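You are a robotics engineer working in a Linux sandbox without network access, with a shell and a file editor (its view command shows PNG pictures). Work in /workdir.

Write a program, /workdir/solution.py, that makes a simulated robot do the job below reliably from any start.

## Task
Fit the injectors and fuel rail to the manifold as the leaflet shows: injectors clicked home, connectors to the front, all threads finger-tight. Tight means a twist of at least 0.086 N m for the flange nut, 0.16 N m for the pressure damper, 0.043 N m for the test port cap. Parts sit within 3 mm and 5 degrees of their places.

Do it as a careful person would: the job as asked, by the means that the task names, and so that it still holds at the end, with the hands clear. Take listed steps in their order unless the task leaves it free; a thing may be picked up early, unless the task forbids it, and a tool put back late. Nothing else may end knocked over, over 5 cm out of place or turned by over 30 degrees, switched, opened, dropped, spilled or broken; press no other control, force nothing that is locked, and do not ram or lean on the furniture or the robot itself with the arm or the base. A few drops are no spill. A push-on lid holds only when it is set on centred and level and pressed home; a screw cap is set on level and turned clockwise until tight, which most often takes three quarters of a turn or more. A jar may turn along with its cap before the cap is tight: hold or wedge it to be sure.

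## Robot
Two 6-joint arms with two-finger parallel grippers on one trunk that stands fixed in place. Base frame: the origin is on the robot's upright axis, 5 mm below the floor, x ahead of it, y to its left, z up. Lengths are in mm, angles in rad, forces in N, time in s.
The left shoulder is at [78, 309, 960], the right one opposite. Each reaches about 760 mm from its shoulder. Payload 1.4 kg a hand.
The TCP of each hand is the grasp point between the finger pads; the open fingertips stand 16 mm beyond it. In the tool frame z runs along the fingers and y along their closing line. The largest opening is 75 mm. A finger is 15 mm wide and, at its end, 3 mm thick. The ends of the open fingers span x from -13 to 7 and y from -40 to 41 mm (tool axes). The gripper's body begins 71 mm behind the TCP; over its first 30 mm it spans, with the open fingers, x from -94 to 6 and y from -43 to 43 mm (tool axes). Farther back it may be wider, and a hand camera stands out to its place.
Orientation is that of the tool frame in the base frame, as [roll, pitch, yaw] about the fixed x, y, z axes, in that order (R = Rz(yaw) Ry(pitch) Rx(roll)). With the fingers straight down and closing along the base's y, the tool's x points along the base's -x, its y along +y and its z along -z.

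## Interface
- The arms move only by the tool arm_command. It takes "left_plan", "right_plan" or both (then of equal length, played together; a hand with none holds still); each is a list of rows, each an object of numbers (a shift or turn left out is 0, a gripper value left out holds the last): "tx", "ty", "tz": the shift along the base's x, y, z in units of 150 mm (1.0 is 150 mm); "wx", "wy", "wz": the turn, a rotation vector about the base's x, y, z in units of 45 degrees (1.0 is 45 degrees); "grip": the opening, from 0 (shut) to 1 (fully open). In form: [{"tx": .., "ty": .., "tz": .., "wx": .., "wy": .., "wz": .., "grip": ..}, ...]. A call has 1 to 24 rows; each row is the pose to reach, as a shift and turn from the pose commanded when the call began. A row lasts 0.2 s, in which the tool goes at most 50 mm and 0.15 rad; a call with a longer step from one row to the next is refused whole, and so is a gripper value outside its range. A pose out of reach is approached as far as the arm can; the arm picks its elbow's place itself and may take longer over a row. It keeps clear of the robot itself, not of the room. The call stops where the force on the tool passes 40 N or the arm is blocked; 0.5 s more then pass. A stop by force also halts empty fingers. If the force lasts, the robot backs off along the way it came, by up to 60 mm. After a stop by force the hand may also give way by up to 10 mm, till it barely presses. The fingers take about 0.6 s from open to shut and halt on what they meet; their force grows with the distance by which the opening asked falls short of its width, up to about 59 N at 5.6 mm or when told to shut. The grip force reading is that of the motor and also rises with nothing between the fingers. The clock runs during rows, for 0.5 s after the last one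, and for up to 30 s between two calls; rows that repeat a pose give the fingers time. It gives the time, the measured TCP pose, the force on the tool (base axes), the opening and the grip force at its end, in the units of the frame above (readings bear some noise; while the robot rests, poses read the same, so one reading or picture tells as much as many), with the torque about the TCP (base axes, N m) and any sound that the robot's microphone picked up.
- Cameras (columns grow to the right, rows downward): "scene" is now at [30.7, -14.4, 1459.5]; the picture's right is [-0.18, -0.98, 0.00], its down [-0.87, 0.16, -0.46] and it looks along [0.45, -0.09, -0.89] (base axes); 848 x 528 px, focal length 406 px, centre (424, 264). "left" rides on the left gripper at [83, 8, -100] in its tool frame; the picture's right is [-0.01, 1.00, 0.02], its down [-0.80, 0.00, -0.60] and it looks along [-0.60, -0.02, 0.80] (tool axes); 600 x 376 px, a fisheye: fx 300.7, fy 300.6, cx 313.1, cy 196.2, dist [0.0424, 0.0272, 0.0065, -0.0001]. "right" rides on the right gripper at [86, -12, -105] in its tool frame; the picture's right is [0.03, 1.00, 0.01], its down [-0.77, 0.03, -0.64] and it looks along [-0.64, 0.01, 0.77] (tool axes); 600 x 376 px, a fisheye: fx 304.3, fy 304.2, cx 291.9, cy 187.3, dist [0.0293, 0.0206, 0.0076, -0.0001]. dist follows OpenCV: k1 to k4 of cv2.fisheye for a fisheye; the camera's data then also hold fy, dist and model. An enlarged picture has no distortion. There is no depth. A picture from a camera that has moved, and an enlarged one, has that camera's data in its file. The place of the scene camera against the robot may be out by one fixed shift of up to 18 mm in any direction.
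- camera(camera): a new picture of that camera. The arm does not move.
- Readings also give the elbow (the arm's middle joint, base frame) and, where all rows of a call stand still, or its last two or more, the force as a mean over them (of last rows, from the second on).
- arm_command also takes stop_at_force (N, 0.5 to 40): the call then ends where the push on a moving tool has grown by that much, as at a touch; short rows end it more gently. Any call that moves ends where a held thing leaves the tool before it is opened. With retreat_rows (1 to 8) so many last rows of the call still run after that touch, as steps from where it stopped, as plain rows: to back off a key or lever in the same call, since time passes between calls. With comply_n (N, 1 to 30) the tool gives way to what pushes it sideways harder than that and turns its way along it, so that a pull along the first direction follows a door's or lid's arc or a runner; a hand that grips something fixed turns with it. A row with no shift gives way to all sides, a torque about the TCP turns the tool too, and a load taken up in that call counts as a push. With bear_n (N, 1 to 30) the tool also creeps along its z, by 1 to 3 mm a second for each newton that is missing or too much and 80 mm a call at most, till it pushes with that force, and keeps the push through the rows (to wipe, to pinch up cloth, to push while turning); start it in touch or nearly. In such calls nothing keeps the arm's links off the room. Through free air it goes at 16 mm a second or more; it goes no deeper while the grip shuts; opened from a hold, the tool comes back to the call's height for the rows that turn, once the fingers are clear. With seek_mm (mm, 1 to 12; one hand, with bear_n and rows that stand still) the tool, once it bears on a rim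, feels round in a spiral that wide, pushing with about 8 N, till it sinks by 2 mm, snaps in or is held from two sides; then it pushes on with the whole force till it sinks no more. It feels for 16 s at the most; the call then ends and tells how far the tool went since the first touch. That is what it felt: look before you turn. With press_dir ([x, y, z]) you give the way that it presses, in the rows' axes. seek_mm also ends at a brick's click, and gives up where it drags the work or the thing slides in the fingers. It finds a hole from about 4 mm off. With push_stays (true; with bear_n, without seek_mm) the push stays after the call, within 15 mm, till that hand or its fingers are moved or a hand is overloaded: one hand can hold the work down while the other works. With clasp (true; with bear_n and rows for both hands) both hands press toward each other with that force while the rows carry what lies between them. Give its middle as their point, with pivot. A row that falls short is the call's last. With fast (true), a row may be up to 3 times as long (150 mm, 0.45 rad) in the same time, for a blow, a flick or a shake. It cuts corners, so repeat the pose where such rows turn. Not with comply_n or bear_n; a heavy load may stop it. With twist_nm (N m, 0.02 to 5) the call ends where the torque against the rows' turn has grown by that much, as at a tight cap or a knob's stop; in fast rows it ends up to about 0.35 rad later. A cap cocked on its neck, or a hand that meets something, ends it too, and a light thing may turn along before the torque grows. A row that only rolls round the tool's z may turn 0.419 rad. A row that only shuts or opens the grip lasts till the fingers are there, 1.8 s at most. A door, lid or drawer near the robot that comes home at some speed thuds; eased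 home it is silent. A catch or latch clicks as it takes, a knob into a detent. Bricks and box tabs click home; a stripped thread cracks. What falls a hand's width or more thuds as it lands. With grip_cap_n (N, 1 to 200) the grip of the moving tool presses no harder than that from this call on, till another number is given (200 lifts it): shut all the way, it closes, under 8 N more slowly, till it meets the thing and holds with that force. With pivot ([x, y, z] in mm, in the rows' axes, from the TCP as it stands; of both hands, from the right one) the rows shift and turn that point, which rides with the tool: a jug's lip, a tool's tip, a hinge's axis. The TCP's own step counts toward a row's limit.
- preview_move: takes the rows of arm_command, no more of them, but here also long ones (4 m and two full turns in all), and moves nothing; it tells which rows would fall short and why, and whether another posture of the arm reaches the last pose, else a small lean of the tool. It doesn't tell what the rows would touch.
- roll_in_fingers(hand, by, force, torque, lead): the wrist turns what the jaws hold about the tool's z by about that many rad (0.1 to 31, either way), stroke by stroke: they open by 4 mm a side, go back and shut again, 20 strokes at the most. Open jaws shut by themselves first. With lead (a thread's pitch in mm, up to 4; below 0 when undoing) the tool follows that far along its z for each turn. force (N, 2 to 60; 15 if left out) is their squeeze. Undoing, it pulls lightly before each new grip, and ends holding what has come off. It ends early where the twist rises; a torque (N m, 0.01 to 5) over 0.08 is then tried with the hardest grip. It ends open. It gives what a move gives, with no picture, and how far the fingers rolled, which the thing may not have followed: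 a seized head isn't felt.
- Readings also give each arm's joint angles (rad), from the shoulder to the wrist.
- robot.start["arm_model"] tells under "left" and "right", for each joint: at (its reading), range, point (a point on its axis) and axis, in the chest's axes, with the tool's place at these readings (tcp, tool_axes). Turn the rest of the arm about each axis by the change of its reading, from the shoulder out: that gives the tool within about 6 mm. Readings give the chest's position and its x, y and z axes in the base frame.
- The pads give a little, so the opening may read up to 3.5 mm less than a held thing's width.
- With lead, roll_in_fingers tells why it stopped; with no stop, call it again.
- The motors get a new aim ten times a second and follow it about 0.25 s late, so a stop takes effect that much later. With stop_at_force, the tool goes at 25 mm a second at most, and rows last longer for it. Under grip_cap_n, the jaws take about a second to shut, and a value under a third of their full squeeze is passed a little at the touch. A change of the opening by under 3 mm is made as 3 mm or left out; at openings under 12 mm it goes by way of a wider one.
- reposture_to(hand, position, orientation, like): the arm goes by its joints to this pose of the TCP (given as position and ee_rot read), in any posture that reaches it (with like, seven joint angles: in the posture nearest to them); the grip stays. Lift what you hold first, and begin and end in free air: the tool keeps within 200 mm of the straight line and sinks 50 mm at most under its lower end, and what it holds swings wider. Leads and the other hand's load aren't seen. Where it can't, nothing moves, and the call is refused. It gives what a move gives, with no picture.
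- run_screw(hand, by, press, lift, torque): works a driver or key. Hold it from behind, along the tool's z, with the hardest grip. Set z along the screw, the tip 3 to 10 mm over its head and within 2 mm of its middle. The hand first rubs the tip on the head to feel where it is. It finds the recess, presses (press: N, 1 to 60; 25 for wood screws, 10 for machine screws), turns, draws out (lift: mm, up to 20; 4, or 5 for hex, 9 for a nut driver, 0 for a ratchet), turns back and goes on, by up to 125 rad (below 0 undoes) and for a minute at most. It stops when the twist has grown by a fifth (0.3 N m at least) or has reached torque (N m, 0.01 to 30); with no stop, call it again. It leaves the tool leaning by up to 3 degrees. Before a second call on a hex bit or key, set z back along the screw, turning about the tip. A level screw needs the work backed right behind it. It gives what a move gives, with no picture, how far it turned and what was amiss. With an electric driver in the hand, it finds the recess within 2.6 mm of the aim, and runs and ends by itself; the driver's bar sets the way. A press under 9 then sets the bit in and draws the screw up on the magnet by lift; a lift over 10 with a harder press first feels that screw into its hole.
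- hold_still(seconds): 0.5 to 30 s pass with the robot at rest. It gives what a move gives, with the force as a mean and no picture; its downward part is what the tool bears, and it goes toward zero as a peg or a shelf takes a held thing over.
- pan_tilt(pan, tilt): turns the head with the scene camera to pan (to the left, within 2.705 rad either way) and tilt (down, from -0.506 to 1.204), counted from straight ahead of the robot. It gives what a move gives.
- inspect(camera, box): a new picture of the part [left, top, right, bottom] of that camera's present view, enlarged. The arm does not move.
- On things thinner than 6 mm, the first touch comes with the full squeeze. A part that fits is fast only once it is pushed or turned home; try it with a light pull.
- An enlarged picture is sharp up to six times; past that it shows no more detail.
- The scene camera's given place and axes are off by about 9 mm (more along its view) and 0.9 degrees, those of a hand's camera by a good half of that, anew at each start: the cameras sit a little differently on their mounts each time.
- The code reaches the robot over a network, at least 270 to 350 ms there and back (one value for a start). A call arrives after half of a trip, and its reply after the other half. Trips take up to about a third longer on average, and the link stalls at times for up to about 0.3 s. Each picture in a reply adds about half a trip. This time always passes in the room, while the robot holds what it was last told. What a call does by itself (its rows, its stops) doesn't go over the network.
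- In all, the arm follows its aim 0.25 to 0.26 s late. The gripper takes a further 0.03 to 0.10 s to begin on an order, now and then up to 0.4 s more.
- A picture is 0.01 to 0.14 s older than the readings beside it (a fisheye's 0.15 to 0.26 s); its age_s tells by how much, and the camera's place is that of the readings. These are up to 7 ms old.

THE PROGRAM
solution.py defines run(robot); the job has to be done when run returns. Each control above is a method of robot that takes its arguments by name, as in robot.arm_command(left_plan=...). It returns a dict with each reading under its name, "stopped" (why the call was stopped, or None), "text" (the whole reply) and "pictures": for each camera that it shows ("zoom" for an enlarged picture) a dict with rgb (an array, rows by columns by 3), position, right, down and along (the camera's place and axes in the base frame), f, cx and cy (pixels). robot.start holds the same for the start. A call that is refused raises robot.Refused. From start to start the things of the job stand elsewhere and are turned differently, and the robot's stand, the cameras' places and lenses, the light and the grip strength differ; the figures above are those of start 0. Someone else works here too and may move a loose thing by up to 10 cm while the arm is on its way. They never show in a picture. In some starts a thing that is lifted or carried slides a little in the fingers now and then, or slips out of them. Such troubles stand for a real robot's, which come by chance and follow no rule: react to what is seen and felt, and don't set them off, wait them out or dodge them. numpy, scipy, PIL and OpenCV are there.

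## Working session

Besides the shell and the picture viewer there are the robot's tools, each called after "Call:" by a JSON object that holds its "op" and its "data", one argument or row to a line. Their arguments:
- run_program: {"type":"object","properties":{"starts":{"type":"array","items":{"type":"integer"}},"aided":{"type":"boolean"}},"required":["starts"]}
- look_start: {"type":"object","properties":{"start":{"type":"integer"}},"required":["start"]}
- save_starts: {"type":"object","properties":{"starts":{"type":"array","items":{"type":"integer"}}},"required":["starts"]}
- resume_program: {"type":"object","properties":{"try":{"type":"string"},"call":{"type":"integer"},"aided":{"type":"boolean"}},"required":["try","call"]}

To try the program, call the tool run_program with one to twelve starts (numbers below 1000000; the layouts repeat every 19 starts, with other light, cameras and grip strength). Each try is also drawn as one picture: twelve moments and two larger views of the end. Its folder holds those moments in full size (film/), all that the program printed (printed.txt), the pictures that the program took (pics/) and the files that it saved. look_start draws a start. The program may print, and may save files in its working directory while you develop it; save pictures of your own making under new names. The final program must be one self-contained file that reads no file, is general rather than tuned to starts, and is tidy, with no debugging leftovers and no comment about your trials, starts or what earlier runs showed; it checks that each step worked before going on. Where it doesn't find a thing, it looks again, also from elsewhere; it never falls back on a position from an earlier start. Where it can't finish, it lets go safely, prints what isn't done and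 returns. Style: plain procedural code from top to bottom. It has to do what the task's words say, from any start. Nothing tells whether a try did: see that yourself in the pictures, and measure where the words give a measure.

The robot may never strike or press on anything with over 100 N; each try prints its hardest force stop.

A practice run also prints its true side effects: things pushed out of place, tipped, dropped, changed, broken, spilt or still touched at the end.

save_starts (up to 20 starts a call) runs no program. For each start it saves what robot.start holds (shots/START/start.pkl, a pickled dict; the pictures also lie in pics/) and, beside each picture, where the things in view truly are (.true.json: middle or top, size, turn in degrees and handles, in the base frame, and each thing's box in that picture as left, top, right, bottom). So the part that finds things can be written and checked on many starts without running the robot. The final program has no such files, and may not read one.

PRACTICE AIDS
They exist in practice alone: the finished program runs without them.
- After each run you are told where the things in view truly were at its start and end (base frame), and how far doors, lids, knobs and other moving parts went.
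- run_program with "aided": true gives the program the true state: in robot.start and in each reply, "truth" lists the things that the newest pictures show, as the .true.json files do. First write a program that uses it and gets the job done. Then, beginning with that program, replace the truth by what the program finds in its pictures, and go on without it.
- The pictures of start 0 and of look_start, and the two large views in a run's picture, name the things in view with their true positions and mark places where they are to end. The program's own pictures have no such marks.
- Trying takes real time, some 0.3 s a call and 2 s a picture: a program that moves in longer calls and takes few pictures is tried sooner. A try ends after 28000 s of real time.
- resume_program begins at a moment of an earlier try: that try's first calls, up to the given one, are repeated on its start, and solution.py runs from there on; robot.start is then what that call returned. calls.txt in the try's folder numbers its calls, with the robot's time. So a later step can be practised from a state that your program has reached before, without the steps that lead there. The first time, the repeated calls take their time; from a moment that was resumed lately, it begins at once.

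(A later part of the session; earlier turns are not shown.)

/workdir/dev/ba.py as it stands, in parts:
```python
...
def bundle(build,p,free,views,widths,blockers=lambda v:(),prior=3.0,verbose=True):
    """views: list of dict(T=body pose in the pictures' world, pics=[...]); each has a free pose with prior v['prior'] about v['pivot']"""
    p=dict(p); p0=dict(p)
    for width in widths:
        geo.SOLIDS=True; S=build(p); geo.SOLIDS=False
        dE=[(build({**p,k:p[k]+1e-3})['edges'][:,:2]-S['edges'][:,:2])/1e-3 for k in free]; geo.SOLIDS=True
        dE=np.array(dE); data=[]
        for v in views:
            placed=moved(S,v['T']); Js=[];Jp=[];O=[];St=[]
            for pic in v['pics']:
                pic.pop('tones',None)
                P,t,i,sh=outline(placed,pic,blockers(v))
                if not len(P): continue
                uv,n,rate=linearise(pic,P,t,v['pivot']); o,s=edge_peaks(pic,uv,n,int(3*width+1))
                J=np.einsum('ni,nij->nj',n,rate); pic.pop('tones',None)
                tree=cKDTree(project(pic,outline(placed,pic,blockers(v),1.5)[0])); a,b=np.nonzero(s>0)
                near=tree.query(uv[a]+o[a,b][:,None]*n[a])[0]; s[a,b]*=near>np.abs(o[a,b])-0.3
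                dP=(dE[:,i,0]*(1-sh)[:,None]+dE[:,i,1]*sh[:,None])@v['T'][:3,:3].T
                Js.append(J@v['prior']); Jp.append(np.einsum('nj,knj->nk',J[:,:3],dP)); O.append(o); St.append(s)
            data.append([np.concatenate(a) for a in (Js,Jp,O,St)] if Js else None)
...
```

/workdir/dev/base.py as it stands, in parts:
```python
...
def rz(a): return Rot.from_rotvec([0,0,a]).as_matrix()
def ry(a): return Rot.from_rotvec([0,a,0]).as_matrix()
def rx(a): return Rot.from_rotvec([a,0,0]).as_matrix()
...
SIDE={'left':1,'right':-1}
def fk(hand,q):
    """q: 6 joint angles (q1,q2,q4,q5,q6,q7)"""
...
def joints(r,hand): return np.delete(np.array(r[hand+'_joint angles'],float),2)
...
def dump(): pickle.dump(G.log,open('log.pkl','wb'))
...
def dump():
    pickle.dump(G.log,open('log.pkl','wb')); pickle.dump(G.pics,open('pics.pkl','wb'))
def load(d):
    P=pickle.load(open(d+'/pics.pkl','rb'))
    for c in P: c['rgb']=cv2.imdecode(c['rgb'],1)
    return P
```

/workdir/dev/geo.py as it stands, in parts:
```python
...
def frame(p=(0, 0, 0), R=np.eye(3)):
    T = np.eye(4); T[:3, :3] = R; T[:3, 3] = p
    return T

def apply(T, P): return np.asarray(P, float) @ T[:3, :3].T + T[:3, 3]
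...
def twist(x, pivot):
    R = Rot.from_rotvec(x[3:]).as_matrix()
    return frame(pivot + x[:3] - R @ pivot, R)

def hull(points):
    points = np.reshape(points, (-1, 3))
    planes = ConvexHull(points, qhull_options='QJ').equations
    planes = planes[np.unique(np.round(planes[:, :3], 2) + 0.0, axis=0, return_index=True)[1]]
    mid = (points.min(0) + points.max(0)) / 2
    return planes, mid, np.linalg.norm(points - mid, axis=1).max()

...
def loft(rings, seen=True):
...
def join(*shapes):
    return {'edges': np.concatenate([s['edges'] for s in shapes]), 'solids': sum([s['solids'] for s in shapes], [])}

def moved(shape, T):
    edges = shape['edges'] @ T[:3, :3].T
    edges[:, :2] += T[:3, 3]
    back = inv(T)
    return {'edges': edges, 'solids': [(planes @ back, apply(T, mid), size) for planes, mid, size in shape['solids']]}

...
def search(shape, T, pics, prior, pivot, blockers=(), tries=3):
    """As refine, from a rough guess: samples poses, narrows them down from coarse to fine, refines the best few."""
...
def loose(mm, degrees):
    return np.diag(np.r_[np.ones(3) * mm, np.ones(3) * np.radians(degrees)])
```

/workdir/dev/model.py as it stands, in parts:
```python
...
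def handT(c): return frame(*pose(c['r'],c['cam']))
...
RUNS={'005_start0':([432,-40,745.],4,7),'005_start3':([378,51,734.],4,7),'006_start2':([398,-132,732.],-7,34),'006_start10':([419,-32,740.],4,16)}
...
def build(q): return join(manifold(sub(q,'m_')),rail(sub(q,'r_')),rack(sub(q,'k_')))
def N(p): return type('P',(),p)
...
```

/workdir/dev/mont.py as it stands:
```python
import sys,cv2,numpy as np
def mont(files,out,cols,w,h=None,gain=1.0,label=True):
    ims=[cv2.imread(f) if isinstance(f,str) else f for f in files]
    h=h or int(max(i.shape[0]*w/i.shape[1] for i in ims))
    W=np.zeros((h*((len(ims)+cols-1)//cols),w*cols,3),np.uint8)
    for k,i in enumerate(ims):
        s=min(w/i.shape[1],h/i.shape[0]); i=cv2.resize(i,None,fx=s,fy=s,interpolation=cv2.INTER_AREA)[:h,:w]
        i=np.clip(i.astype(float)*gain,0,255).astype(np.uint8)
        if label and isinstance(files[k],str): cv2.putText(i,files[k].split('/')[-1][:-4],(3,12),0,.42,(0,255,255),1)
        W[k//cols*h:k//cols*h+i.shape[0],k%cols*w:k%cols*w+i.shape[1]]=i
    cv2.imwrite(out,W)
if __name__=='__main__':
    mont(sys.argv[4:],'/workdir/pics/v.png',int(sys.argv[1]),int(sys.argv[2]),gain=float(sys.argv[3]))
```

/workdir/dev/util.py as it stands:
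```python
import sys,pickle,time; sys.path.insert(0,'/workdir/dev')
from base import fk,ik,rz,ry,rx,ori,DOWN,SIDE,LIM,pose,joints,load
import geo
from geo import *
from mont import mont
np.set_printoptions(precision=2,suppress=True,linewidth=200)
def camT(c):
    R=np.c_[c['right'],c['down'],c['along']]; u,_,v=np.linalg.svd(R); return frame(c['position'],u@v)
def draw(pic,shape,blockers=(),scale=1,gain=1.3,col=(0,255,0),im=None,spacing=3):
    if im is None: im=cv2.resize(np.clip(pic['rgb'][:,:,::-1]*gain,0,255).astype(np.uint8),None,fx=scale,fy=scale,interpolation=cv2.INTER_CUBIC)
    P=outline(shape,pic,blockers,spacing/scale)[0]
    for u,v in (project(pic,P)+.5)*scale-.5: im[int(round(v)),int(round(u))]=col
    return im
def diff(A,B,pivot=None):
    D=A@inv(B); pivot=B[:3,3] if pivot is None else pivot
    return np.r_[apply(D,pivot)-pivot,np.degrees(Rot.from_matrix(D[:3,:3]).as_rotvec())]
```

```bash
cd /workdir; cat > dev/k2.py <<'EOF'
from model import *
from scipy.optimize import least_squares
D=pickle.load(open('dev/kin.pkl','rb'))
def chain(hand,q):
    s=SIDE[hand]; out=[]
    R=rz(-s*q[0]); p=np.array([60,300*s,960.]); out.append((p,np.array([0,0,-s]))); p=p+R@[20,0,0]
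    out.append((p,R[:,1])); R=R@ry(q[1]); p=p+R@[0,0,264]
    out.append((p,R[:,1])); R=R@ry(q[2]); p=p+R@[-60,0,245]
    out.append((p,R[:,1])); R=R@ry(q[3]); p=p+R@[0,0,73.6]
    out.append((p,-s*R[:,0])); R=R@rx(s*(np.pi/2-q[4]))
    out.append((p,-s*R[:,2])); R=R@rz(-s*q[5])
    return out,p+R@[44,0,166.7],R
def grav(hand,q):
    J,p,R=chain(hand,q)
    ms=[(1,1.4,(J[1][0]+J[2][0])/2),(2,1.0,(J[2][0]+J[3][0])/2),(3,.45,(J[3][0]+J[4][0])/2),(4,.4,J[4][0]),(5,.7,p+R@[-30,0,-80])]
    return np.array([sum(np.cross(c-J[j][0],[0,0,-9.81*m])@J[j][1] for k,m,c in ms if k>=j)/1000 for j in range(6)])
# previous motion direction
for run in RUNS:
    L=pickle.load(open(f'runs/{run}/log.pkl','rb')); hist={h:[] for h in SIDE}
    for name,k,r,pc in L:
        if name=='arm_command':
            for h in SIDE:
                if h+'_plan' in k: hist[h].append(joints(r,h))
    for d in D:
        if d['run']==run:
            H=np.array(hist[d['hand']]); i=np.argmin(np.abs(H-d['q']).sum(1)); d['dir']=np.tanh((H[i]-H[i-1])/.03); d['g']=grav(d['hand'],d['q'])
def feats(d,mode):
    F=[np.ones(6)]
    if 'g' in mode: F.append(d['g']/np.array([1,5,5,1,.5,.5]))
    if 'b' in mode: F.append(d['dir'])
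    if 'q' in mode: F.append(d['q']-[0,.7,1.2,1.2,1.57,0])
    if 's' in mode: F.append(np.tanh(d['g']/.05))
    if '2' in mode: F.append((d['q']-[0,.7,1.2,1.2,1.57,0])**2)
    return np.array(F)
def resid(x,d,mode):
    out=[]
    for v in d:
        F=feats(v,mode); dq=np.radians((x[10:].reshape(-1,6)*F).sum(0))
        H=frame(*fk(v['hand'],v['q']+dq)); C=H@v['X']@twist(np.r_[x[:3],np.radians(x[3:6])],np.zeros(3))
        Ct=twist(np.r_[x[6:9],0,0,np.radians(x[9])],v['M'][:3,3])@v['M']@v['Z']
        out.append(diff(Ct,C,apply(v['M'],[0,0,40])*.5+.5*H[:3,3]))
    return np.array(out)
if __name__=='__main__':
  for mode in ('','g','gb','q','gq','gs'):
    print('mode',mode)
    for run in RUNS:
      for h in SIDE:
        d=[x for x in D if x['run']==run and x['hand']==h]; n=10+6*len(feats(d[0],mode))
        pr=np.r_[[4]*3,[.5]*3,[.5]*3,.3,[3]*6,[2]*(n-16)]
        f=lambda x:np.r_[(resid(x,d,mode)/[.5,.5,.5,.15,.15,.15]).ravel(),x/pr]
        s=least_squares(f,np.zeros(n),loss='soft_l1',max_nfev=15); r=resid(s.x,d,mode)
        print(run,h[0],np.sqrt((r**2).mean(0)),*([s.x[:6],s.x[10:16]] if mode=='' else s.x[16:].reshape(-1,6)))
EOF
python3 dev/k2.py
```

```text
mode 
005_start0 l [0.57 0.88 0.93 0.15 0.14 0.15] [-2.12 -2.35 -5.31 -0.58  0.25  0.28] [-0.31  0.01  0.62 -1.96 -0.32  0.71]
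005_start0 r [0.55 0.63 0.55 0.09 0.12 0.13] [-2.86 -1.3  -5.99  0.24 -0.45 -0.08] [-0.66  0.77 -0.05  2.1  -0.88  1.12]
005_start3 l [0.6  0.92 0.68 0.14 0.13 0.16] [ 1.46 -2.07  3.87 -0.24 -0.07 -0.07] [ 1.15  0.24  0.55  2.96  2.41 -2.25]
005_start3 r [0.78 0.71 0.69 0.12 0.1  0.12] [-0.43 -2.47  1.02  0.   -0.03 -0.03] [-0.96  1.06 -0.53  3.11 -1.37 -1.12]
006_start2 l [0.85 0.79 1.16 0.26 0.18 0.19] [ 3.19 -5.25 11.61 -0.02  0.52  0.13] [ 0.34  0.46 -0.31 -1.59 -0.55 -1.12]
006_start2 r [0.61 1.2  0.78 0.21 0.13 0.2 ] [3.96 1.34 7.32 0.13 0.51 0.06] [ 0.45  0.14 -0.17  0.69  0.49 -2.35]
006_start10 l [0.75 1.23 1.23 0.42 0.23 0.21] [-0.42  4.29  6.17 -0.01  0.1   0.17] [-1.38  0.44  0.35  2.48 -2.82 -1.72]
006_start10 r [1.29 1.25 1.05 0.13 0.12 0.16] [  0.83   0.88 -15.08  -0.02  -0.21   0.11] [-0.97  0.62 -0.75  2.8  -0.99  1.88]
mode g
005_start0 l [0.54 0.99 0.98 0.13 0.12 0.13] [0.   0.47 0.65 0.36 0.52 2.73]
005_start0 r [0.56 0.63 0.53 0.1  0.11 0.13] [-0.   -0.04  0.7   0.21  0.05 -0.34]
005_start3 l [0.51 0.85 0.61 0.14 0.15 0.14] [-0.   -0.09  0.89  0.5   0.66  0.61]
005_start3 r [0.72 0.78 0.66 0.12 0.1  0.12] [-0.   -0.11  0.96  0.12 -0.25 -0.85]
006_start2 l [0.84 0.76 0.68 0.2  0.11 0.18] [0.   0.52 0.32 0.37 0.05 0.01]
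006_start2 r [0.46 1.18 0.61 0.24 0.1  0.17] [-0.    0.15  0.22  0.37  0.58 -0.09]
006_start10 l [0.66 0.87 1.37 0.41 0.15 0.19] [-0.    0.53 -0.04  0.51  0.58 -0.04]
006_start10 r [1.48 2.62 0.8  0.08 0.3  0.16] [ 0.   -0.14 -0.15  0.83  0.41 -0.02]
mode gb
005_start0 l [0.54 0.95 0.93 0.12 0.11 0.11] [-0.    0.48  0.93  0.28  0.26  1.96] [-0.05 -0.01  0.01  0.   -0.06 -0.08]
005_start0 r [0.55 0.63 0.41 0.09 0.11 0.13] [-0.    0.12  1.19  0.19 -0.16 -0.45] [ 0.01 -0.02  0.1   0.1  -0.04 -0.01]
005_start3 l [0.66 1.03 0.93 0.2  0.21 0.13] [ 0.   -0.35  0.77  0.22 -0.54 -0.04] [-0.11 -0.05 -0.02 -0.04 -0.06 -0.18]
005_start3 r [0.66 0.78 0.6  0.12 0.12 0.11] [-0.   -0.24  1.06  0.07 -0.51 -1.42] [-0.02  0.05  0.01  0.02 -0.07 -0.06]
006_start2 l [0.62 0.57 0.69 0.2  0.1  0.18] [0.   0.72 0.05 0.46 0.36 0.06] [-0.41  0.07  0.69  0.44 -0.    0.15]
006_start2 r [0.54 0.88 0.59 0.21 0.15 0.17] [-0.    0.17  0.13  0.36  0.51  0.02] [-0.46 -0.1   0.16  0.22 -0.25 -0.27]
006_start10 l [0.43 0.71 1.28 0.38 0.14 0.18] [ 0.    0.53 -0.09  0.64  0.13 -0.05] [-0.47  0.15 -0.03 -0.18  0.22 -0.31]
006_start10 r [1.09 1.42 0.8  0.11 0.26 0.15] [ 0.    0.    0.06  0.62  0.16 -0.02] [-0.4   0.12 -1.15 -1.26 -0.29 -0.21]
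mode q
005_start0 l [0.61 0.85 0.95 0.14 0.13 0.13] [ 0.62  0.39 -0.48 -0.75 -0.37 -0.03]
005_start0 r [0.55 0.54 0.54 0.11 0.13 0.17] [-0.76 -0.34  0.17  0.08 -0.14 -0.35]
005_start3 l [0.6  0.87 0.66 0.13 0.14 0.14] [-0.17 -0.36 -0.21 -0.26 -0.56 -0.08]
005_start3 r [0.66 0.76 0.68 0.12 0.14 0.16] [-0.73 -0.23  0.36  0.26  0.09 -0.3 ]
006_start2 l [0.87 0.82 0.84 0.19 0.1  0.18] [ 0.49 -0.1  -1.   -0.99 -0.21  0.04]
006_start2 r [0.68 1.01 0.72 0.22 0.13 0.2 ] [-0.29 -0.15 -0.21 -0.23 -0.4  -0.13]
006_start10 l [0.64 0.83 1.27 0.39 0.17 0.21] [-0.32  0.16 -0.36 -0.5  -0.09 -0.21]
006_start10 r [0.53 0.91 0.58 0.09 0.12 0.16] [-0.05  0.01 -0.16 -0.36 -0.21 -0.02]
mode gq
005_start0 l [0.56 0.88 0.97 0.14 0.13 0.13] [-0.    0.46  0.42  0.32 -0.04  0.31] [ 0.62 -0.03 -0.29 -0.34 -0.47 -0.02]
005_start0 r [0.53 0.55 0.53 0.11 0.13 0.15] [-0.    0.11  0.73  0.23  0.36 -3.19] [-0.75 -0.29  0.34  0.43  0.27 -0.39]
005_start3 l [0.47 0.85 0.59 0.12 0.11 0.14] [-0.   -0.04 -0.09  1.45  0.2  -0.43] [-0.09  0.07  0.19  1.05 -0.4  -0.08]
005_start3 r [0.56 0.79 0.65 0.12 0.12 0.12] [-0.    1.    0.39  0.53  0.55 -4.12] [-0.66 -1.12  0.8   0.99  0.68 -0.35]
006_start2 l [0.78 0.75 0.75 0.19 0.11 0.17] [-0.    0.91 -0.65  0.5  -0.37  0.04] [ 0.36 -0.84 -0.44 -0.25 -0.56  0.  ]
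006_start2 r [0.54 1.1  0.64 0.21 0.12 0.2 ] [ 0.    0.07  0.67 -0.12  0.18 -0.02] [-0.35 -0.13 -0.07 -0.31 -0.26 -0.15]
006_start10 l [0.64 0.83 1.26 0.38 0.15 0.21] [ 0.    0.46 -0.03  0.47 -1.9  -0.07] [-0.4  -0.22 -0.01 -0.11 -1.93 -0.19]
006_start10 r [0.45 0.88 0.39 0.07 0.1  0.17] [ 0.    0.53  1.13  0.19  1.06 -0.07] [-0.23 -0.27  0.54  0.1   0.69 -0.12]
mode gs
005_start0 l [0.5  0.93 0.99 0.14 0.11 0.11] [ 0.    0.48  0.68  0.38 -0.65  0.06] [ 0.   -0.54  0.19 -0.65  0.23  0.56]
005_start0 r [0.55 0.61 0.54 0.08 0.12 0.13] [-0.   -0.07  0.81  0.21 -1.04 -0.  ] [ 0.    0.29 -0.39 -0.01  0.23 -0.1 ]
005_start3 l [0.43 0.91 0.67 0.13 0.11 0.14] [-0.   -0.12  1.73 -0.11  0.99  0.02] [-0.    0.26 -0.82  0.21 -0.11  0.19]
005_start3 r [0.52 0.66 0.7  0.11 0.12 0.12] [-0.   -0.15  0.61 -0.1  -1.84 -0.01] [ 0.    0.46 -0.46  0.14  0.34 -0.25]
006_start2 l [0.83 0.76 0.7  0.19 0.11 0.18] [0.   0.63 0.05 0.51 0.29 0.05] [-0.   -0.51  0.06 -0.11 -0.03  0.49]
006_start2 r [0.46 1.18 0.61 0.24 0.1  0.17] [-0.    0.16  0.21  0.38  0.52 -0.04] [ 0.   -0.07 -0.09 -0.01  0.03 -0.4 ]
006_start10 l [0.9  1.24 1.18 0.4  0.16 0.23] [ 0.    0.33 -0.28  0.57 -0.22 -0.01] [-0.   -0.17  0.32  1.06 -0.01 -0.07]
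006_start10 r [1.22 1.53 1.01 0.15 0.4  0.17] [-0.   -0.1  -0.25  0.36  0.56 -0.02] [-0.    0.58 -0.66  0.35 -0.28 -0.19]
```

```bash
cd /workdir
cat > dev/t.py <<'EOF'
from util import *
P=load('runs/006_start10')
for c in P[:16:2]: print(c['cam'],c['r'][c['cam']+'_gripper_width'],end='; ')
f=lambda c: np.clip(255*(c['rgb'][:,:,::-1]/255)**.55,0,255).astype(np.uint8)
mont([f(P[i]) for i in (1,3,7,9,11,15)],'pics/v.png',3,600)
EOF
python3 dev/t.py
```

```text
left 0.0; left 19.1; left 38.0; left 74.9; right 0.0; right 19.1; right 37.0; right 74.9; 
```

View /workdir/pics/v.png

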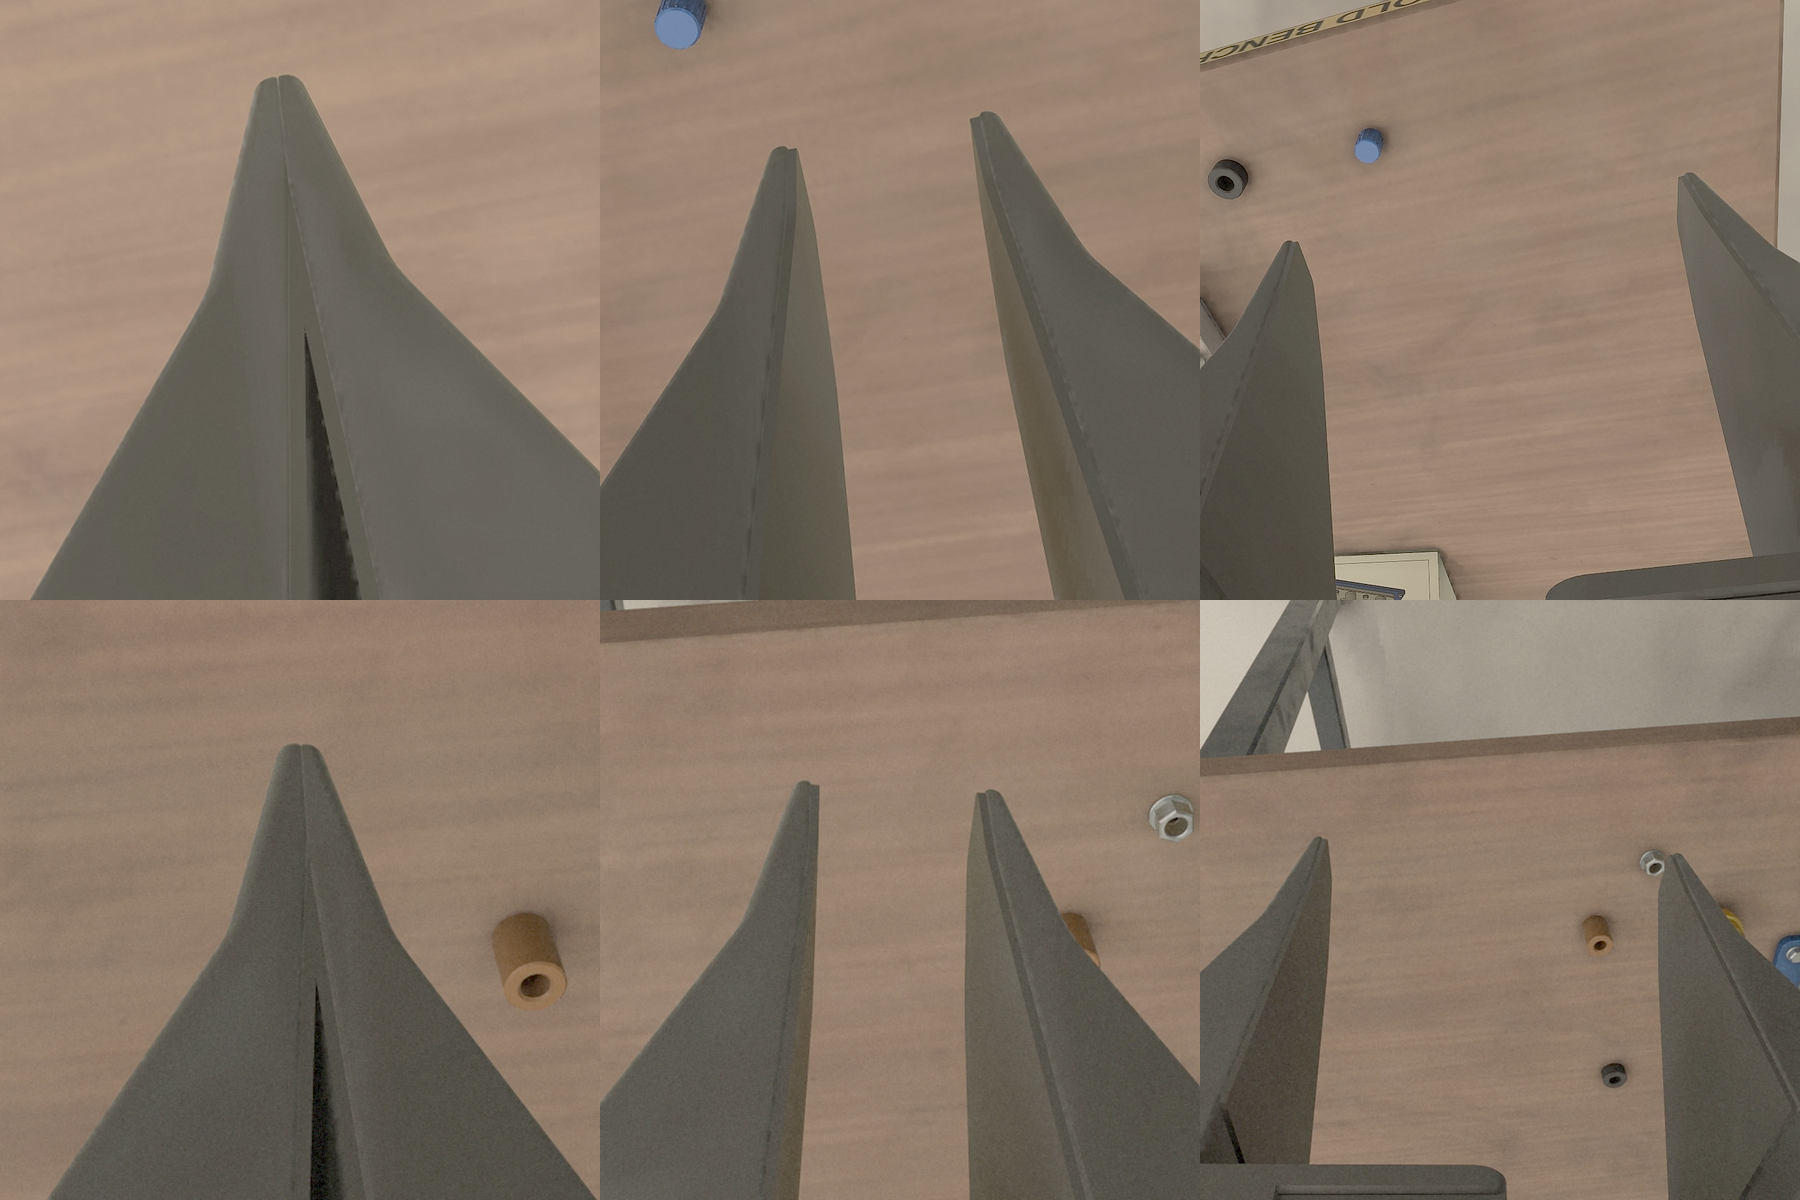

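```bash
cd /workdir; python3 - <<'EOF'
s=open('dev/ba.py').read()
s=s.replace("""        geo.SOLIDS=True; S=build(p); geo.SOLIDS=False
        dE=[(build({**p,k:p[k]+1e-3})['edges'][:,:2]-S['edges'][:,:2])/1e-3 for k in free]; geo.SOLIDS=True
        dE=np.array(dE); data=[]
""","""        cache={}; data=[]
        def get(pic):
            w=pic.get('w')
            if w not in cache:
                b=build if w is None else lambda p:build(p,w)
                geo.SOLIDS=True; S=b(p); geo.SOLIDS=False
                cache[w]=S,np.array([(b({**p,k:p[k]+1e-3})['edges'][:,:2]-S['edges'][:,:2])/1e-3 for k in free]); geo.SOLIDS=True
            return cache[w]
""").replace("placed=moved(S,v['T']); Js","Js").replace("                pic.pop('tones',None)\n                P,t","                S,dE=get(pic); placed=moved(S,v['T'])\n                P,t")
open('dev/ba.py','w').write(s)
EOF
cat >> dev/model.py <<'EOF'
PF=dict(xf=7,zt=16,zk=-9,zb=-55,o0=2.6,o1=7.5,o3=23,b0=-8,b1=-24,b2=-44,b3=-80,i1=0,i2=1,i3=2.5,ba=-15)
def fingers(p,w):
    g=N(p); out=[]
    o2=g.o1+(g.o3-g.o1)*(-30-g.zk)/(g.zb-g.zk); oa=g.o0+(g.o1-g.o0)*(4-g.zt)/(g.zk-g.zt)
    for s in (-1,1):
        rings=[[(x,s*(w/2+y),z) for x,y in [(g.xf,i),(g.xf,o),(b,i+(o-i)*.5),(b,i)][::s]] for z,o,b,i in [(g.zb,g.o3,g.b3,g.i3),(-30,o2,g.b2,g.i2),(g.zk,g.o1,g.b1,g.i1),(4,oa,g.ba,0),(g.zt,g.o0,g.b0,0)]]
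        out.append(loft(rings))
    return join(*out)
EOF
cat > dev/f1.py <<'EOF'
from model import *
from ba import *
V=[]
body=hull([[x,y,z] for x in (9,-94) for y in(-80,80) for z in(-53,-110)])
for run,i0 in (('006_start10',0),('006_start2',18)):
    P=load('runs/'+run)
    for h in SIDE:
        pics=[c for c in P[i0:i0+16] if c['cam']==h]
        for c in pics: c['T']=inv(handT(c))@camT(c); c['w']=c['r'][h+'_gripper_width']
        T,q,n=search(fingers(PF,pics[4]['w']),np.eye(4),pics[4:6],loose(4,.5),pics[0]['T'][:3,3],[body]); print(diff(T,np.eye(4),pics[0]['T'][:3,3]),q)
        V.append(dict(T=T,pics=pics,pivot=pics[0]['T'][:3,3],prior=loose(1,.1)))
free=[k for k in PF if k not in('xf','zt','zb')]
p=bundle(fingers,PF,free,V,[8,6,6,4,4,3,3,2,2,1.5,1.5,1],lambda v:[body],prior=3,verbose=False)
print('dict('+', '.join(f'{k}={v:.2f}' for k,v in p.items())+')')
for v in V: print(diff(v['T'],np.eye(4),v['pivot']),v['q'])
ims=[]
for v,i in ((V[0],1),(V[0],5),(V[1],3),(V[1],7),(V[2],7),(V[3],5)):
    c=v['pics'][i]; ims.append(draw(c,moved(fingers(p,c['w']),v['T']),[body],gain=2))
mont(ims,'pics/v.png',3,500); pickle.dump(p,open('dev/fingers.pkl','wb'))
EOF
python3 dev/f1.py
```

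```text
[ 7.74  3.47 -2.72  0.86 -0.58  0.33] 0.36713251071743774
[-7.88  3.43 11.69  0.35 -1.02  1.17] 0.37778349055711735
[  4.15  -5.19 -14.42  -0.51  -0.88  -0.58] 0.3857151213164369
[ 6.84 -9.85 -7.19 -0.89 -0.33 -0.9 ] 0.31757566531171094
dict(xf=7.00, zt=16.00, zk=-12.45, zb=-55.00, o0=1.70, o1=6.62, o3=24.19, b0=-4.69, b1=-29.75, b2=-45.53, b3=-79.99, i1=0.71, i2=1.76, i3=3.21, ba=-16.22)
[ 8.13  1.27 -1.85 -0.06 -0.75  0.11] 0.47817669910714117
[-9.42  1.24 13.6   0.04 -0.65  0.09] 0.5094276069154543
[  4.21  -1.84 -13.88   0.53  -0.85   0.2 ] 0.41030229648494165
[ 7.72 -6.57 -5.1  -0.1  -0.62  0.04] 0.3702952199707214
```

View /workdir/pics/v.png

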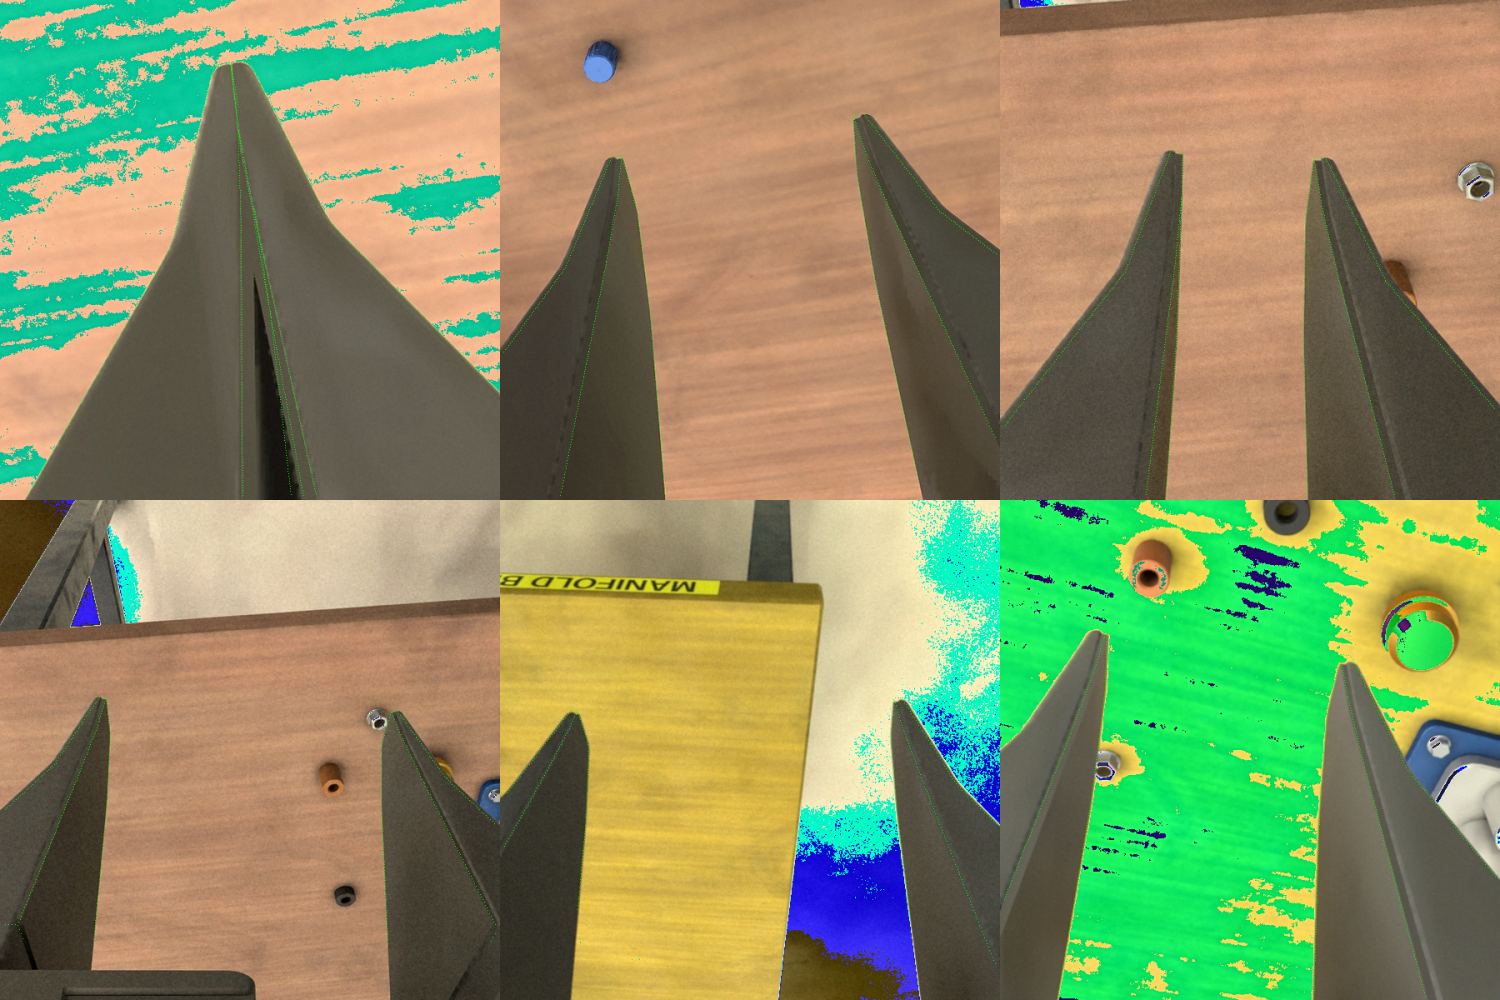

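```bash
cd /workdir && ls && ls dev runs shots | head -100
```

```text
dev
pics
runs
shots
solution.py
start0
dev:
ba.py
ba1.pkl
ba2.pkl
ba3.pkl
ba4.pkl
ba5.pkl
base.py
e1.py
e2.py
e3.py
f1.py
fingers.pkl
geo.py
k1.py
k2.py
kin.pkl
m1.py
m2.py
m3.py
m4.py
m5.py
m6.py
m7.py
model.py
mont.py
parts.pkl
t.py
util.py

runs:
001_start0
004_start0
005_start0
005_start3
006_start10
006_start2

shots:
0
1
10
1002
11
12
13
14
15
16
17
18
19
2
21
27
28
3
32
33
34
4
40
47
5
6
7
8
9
```

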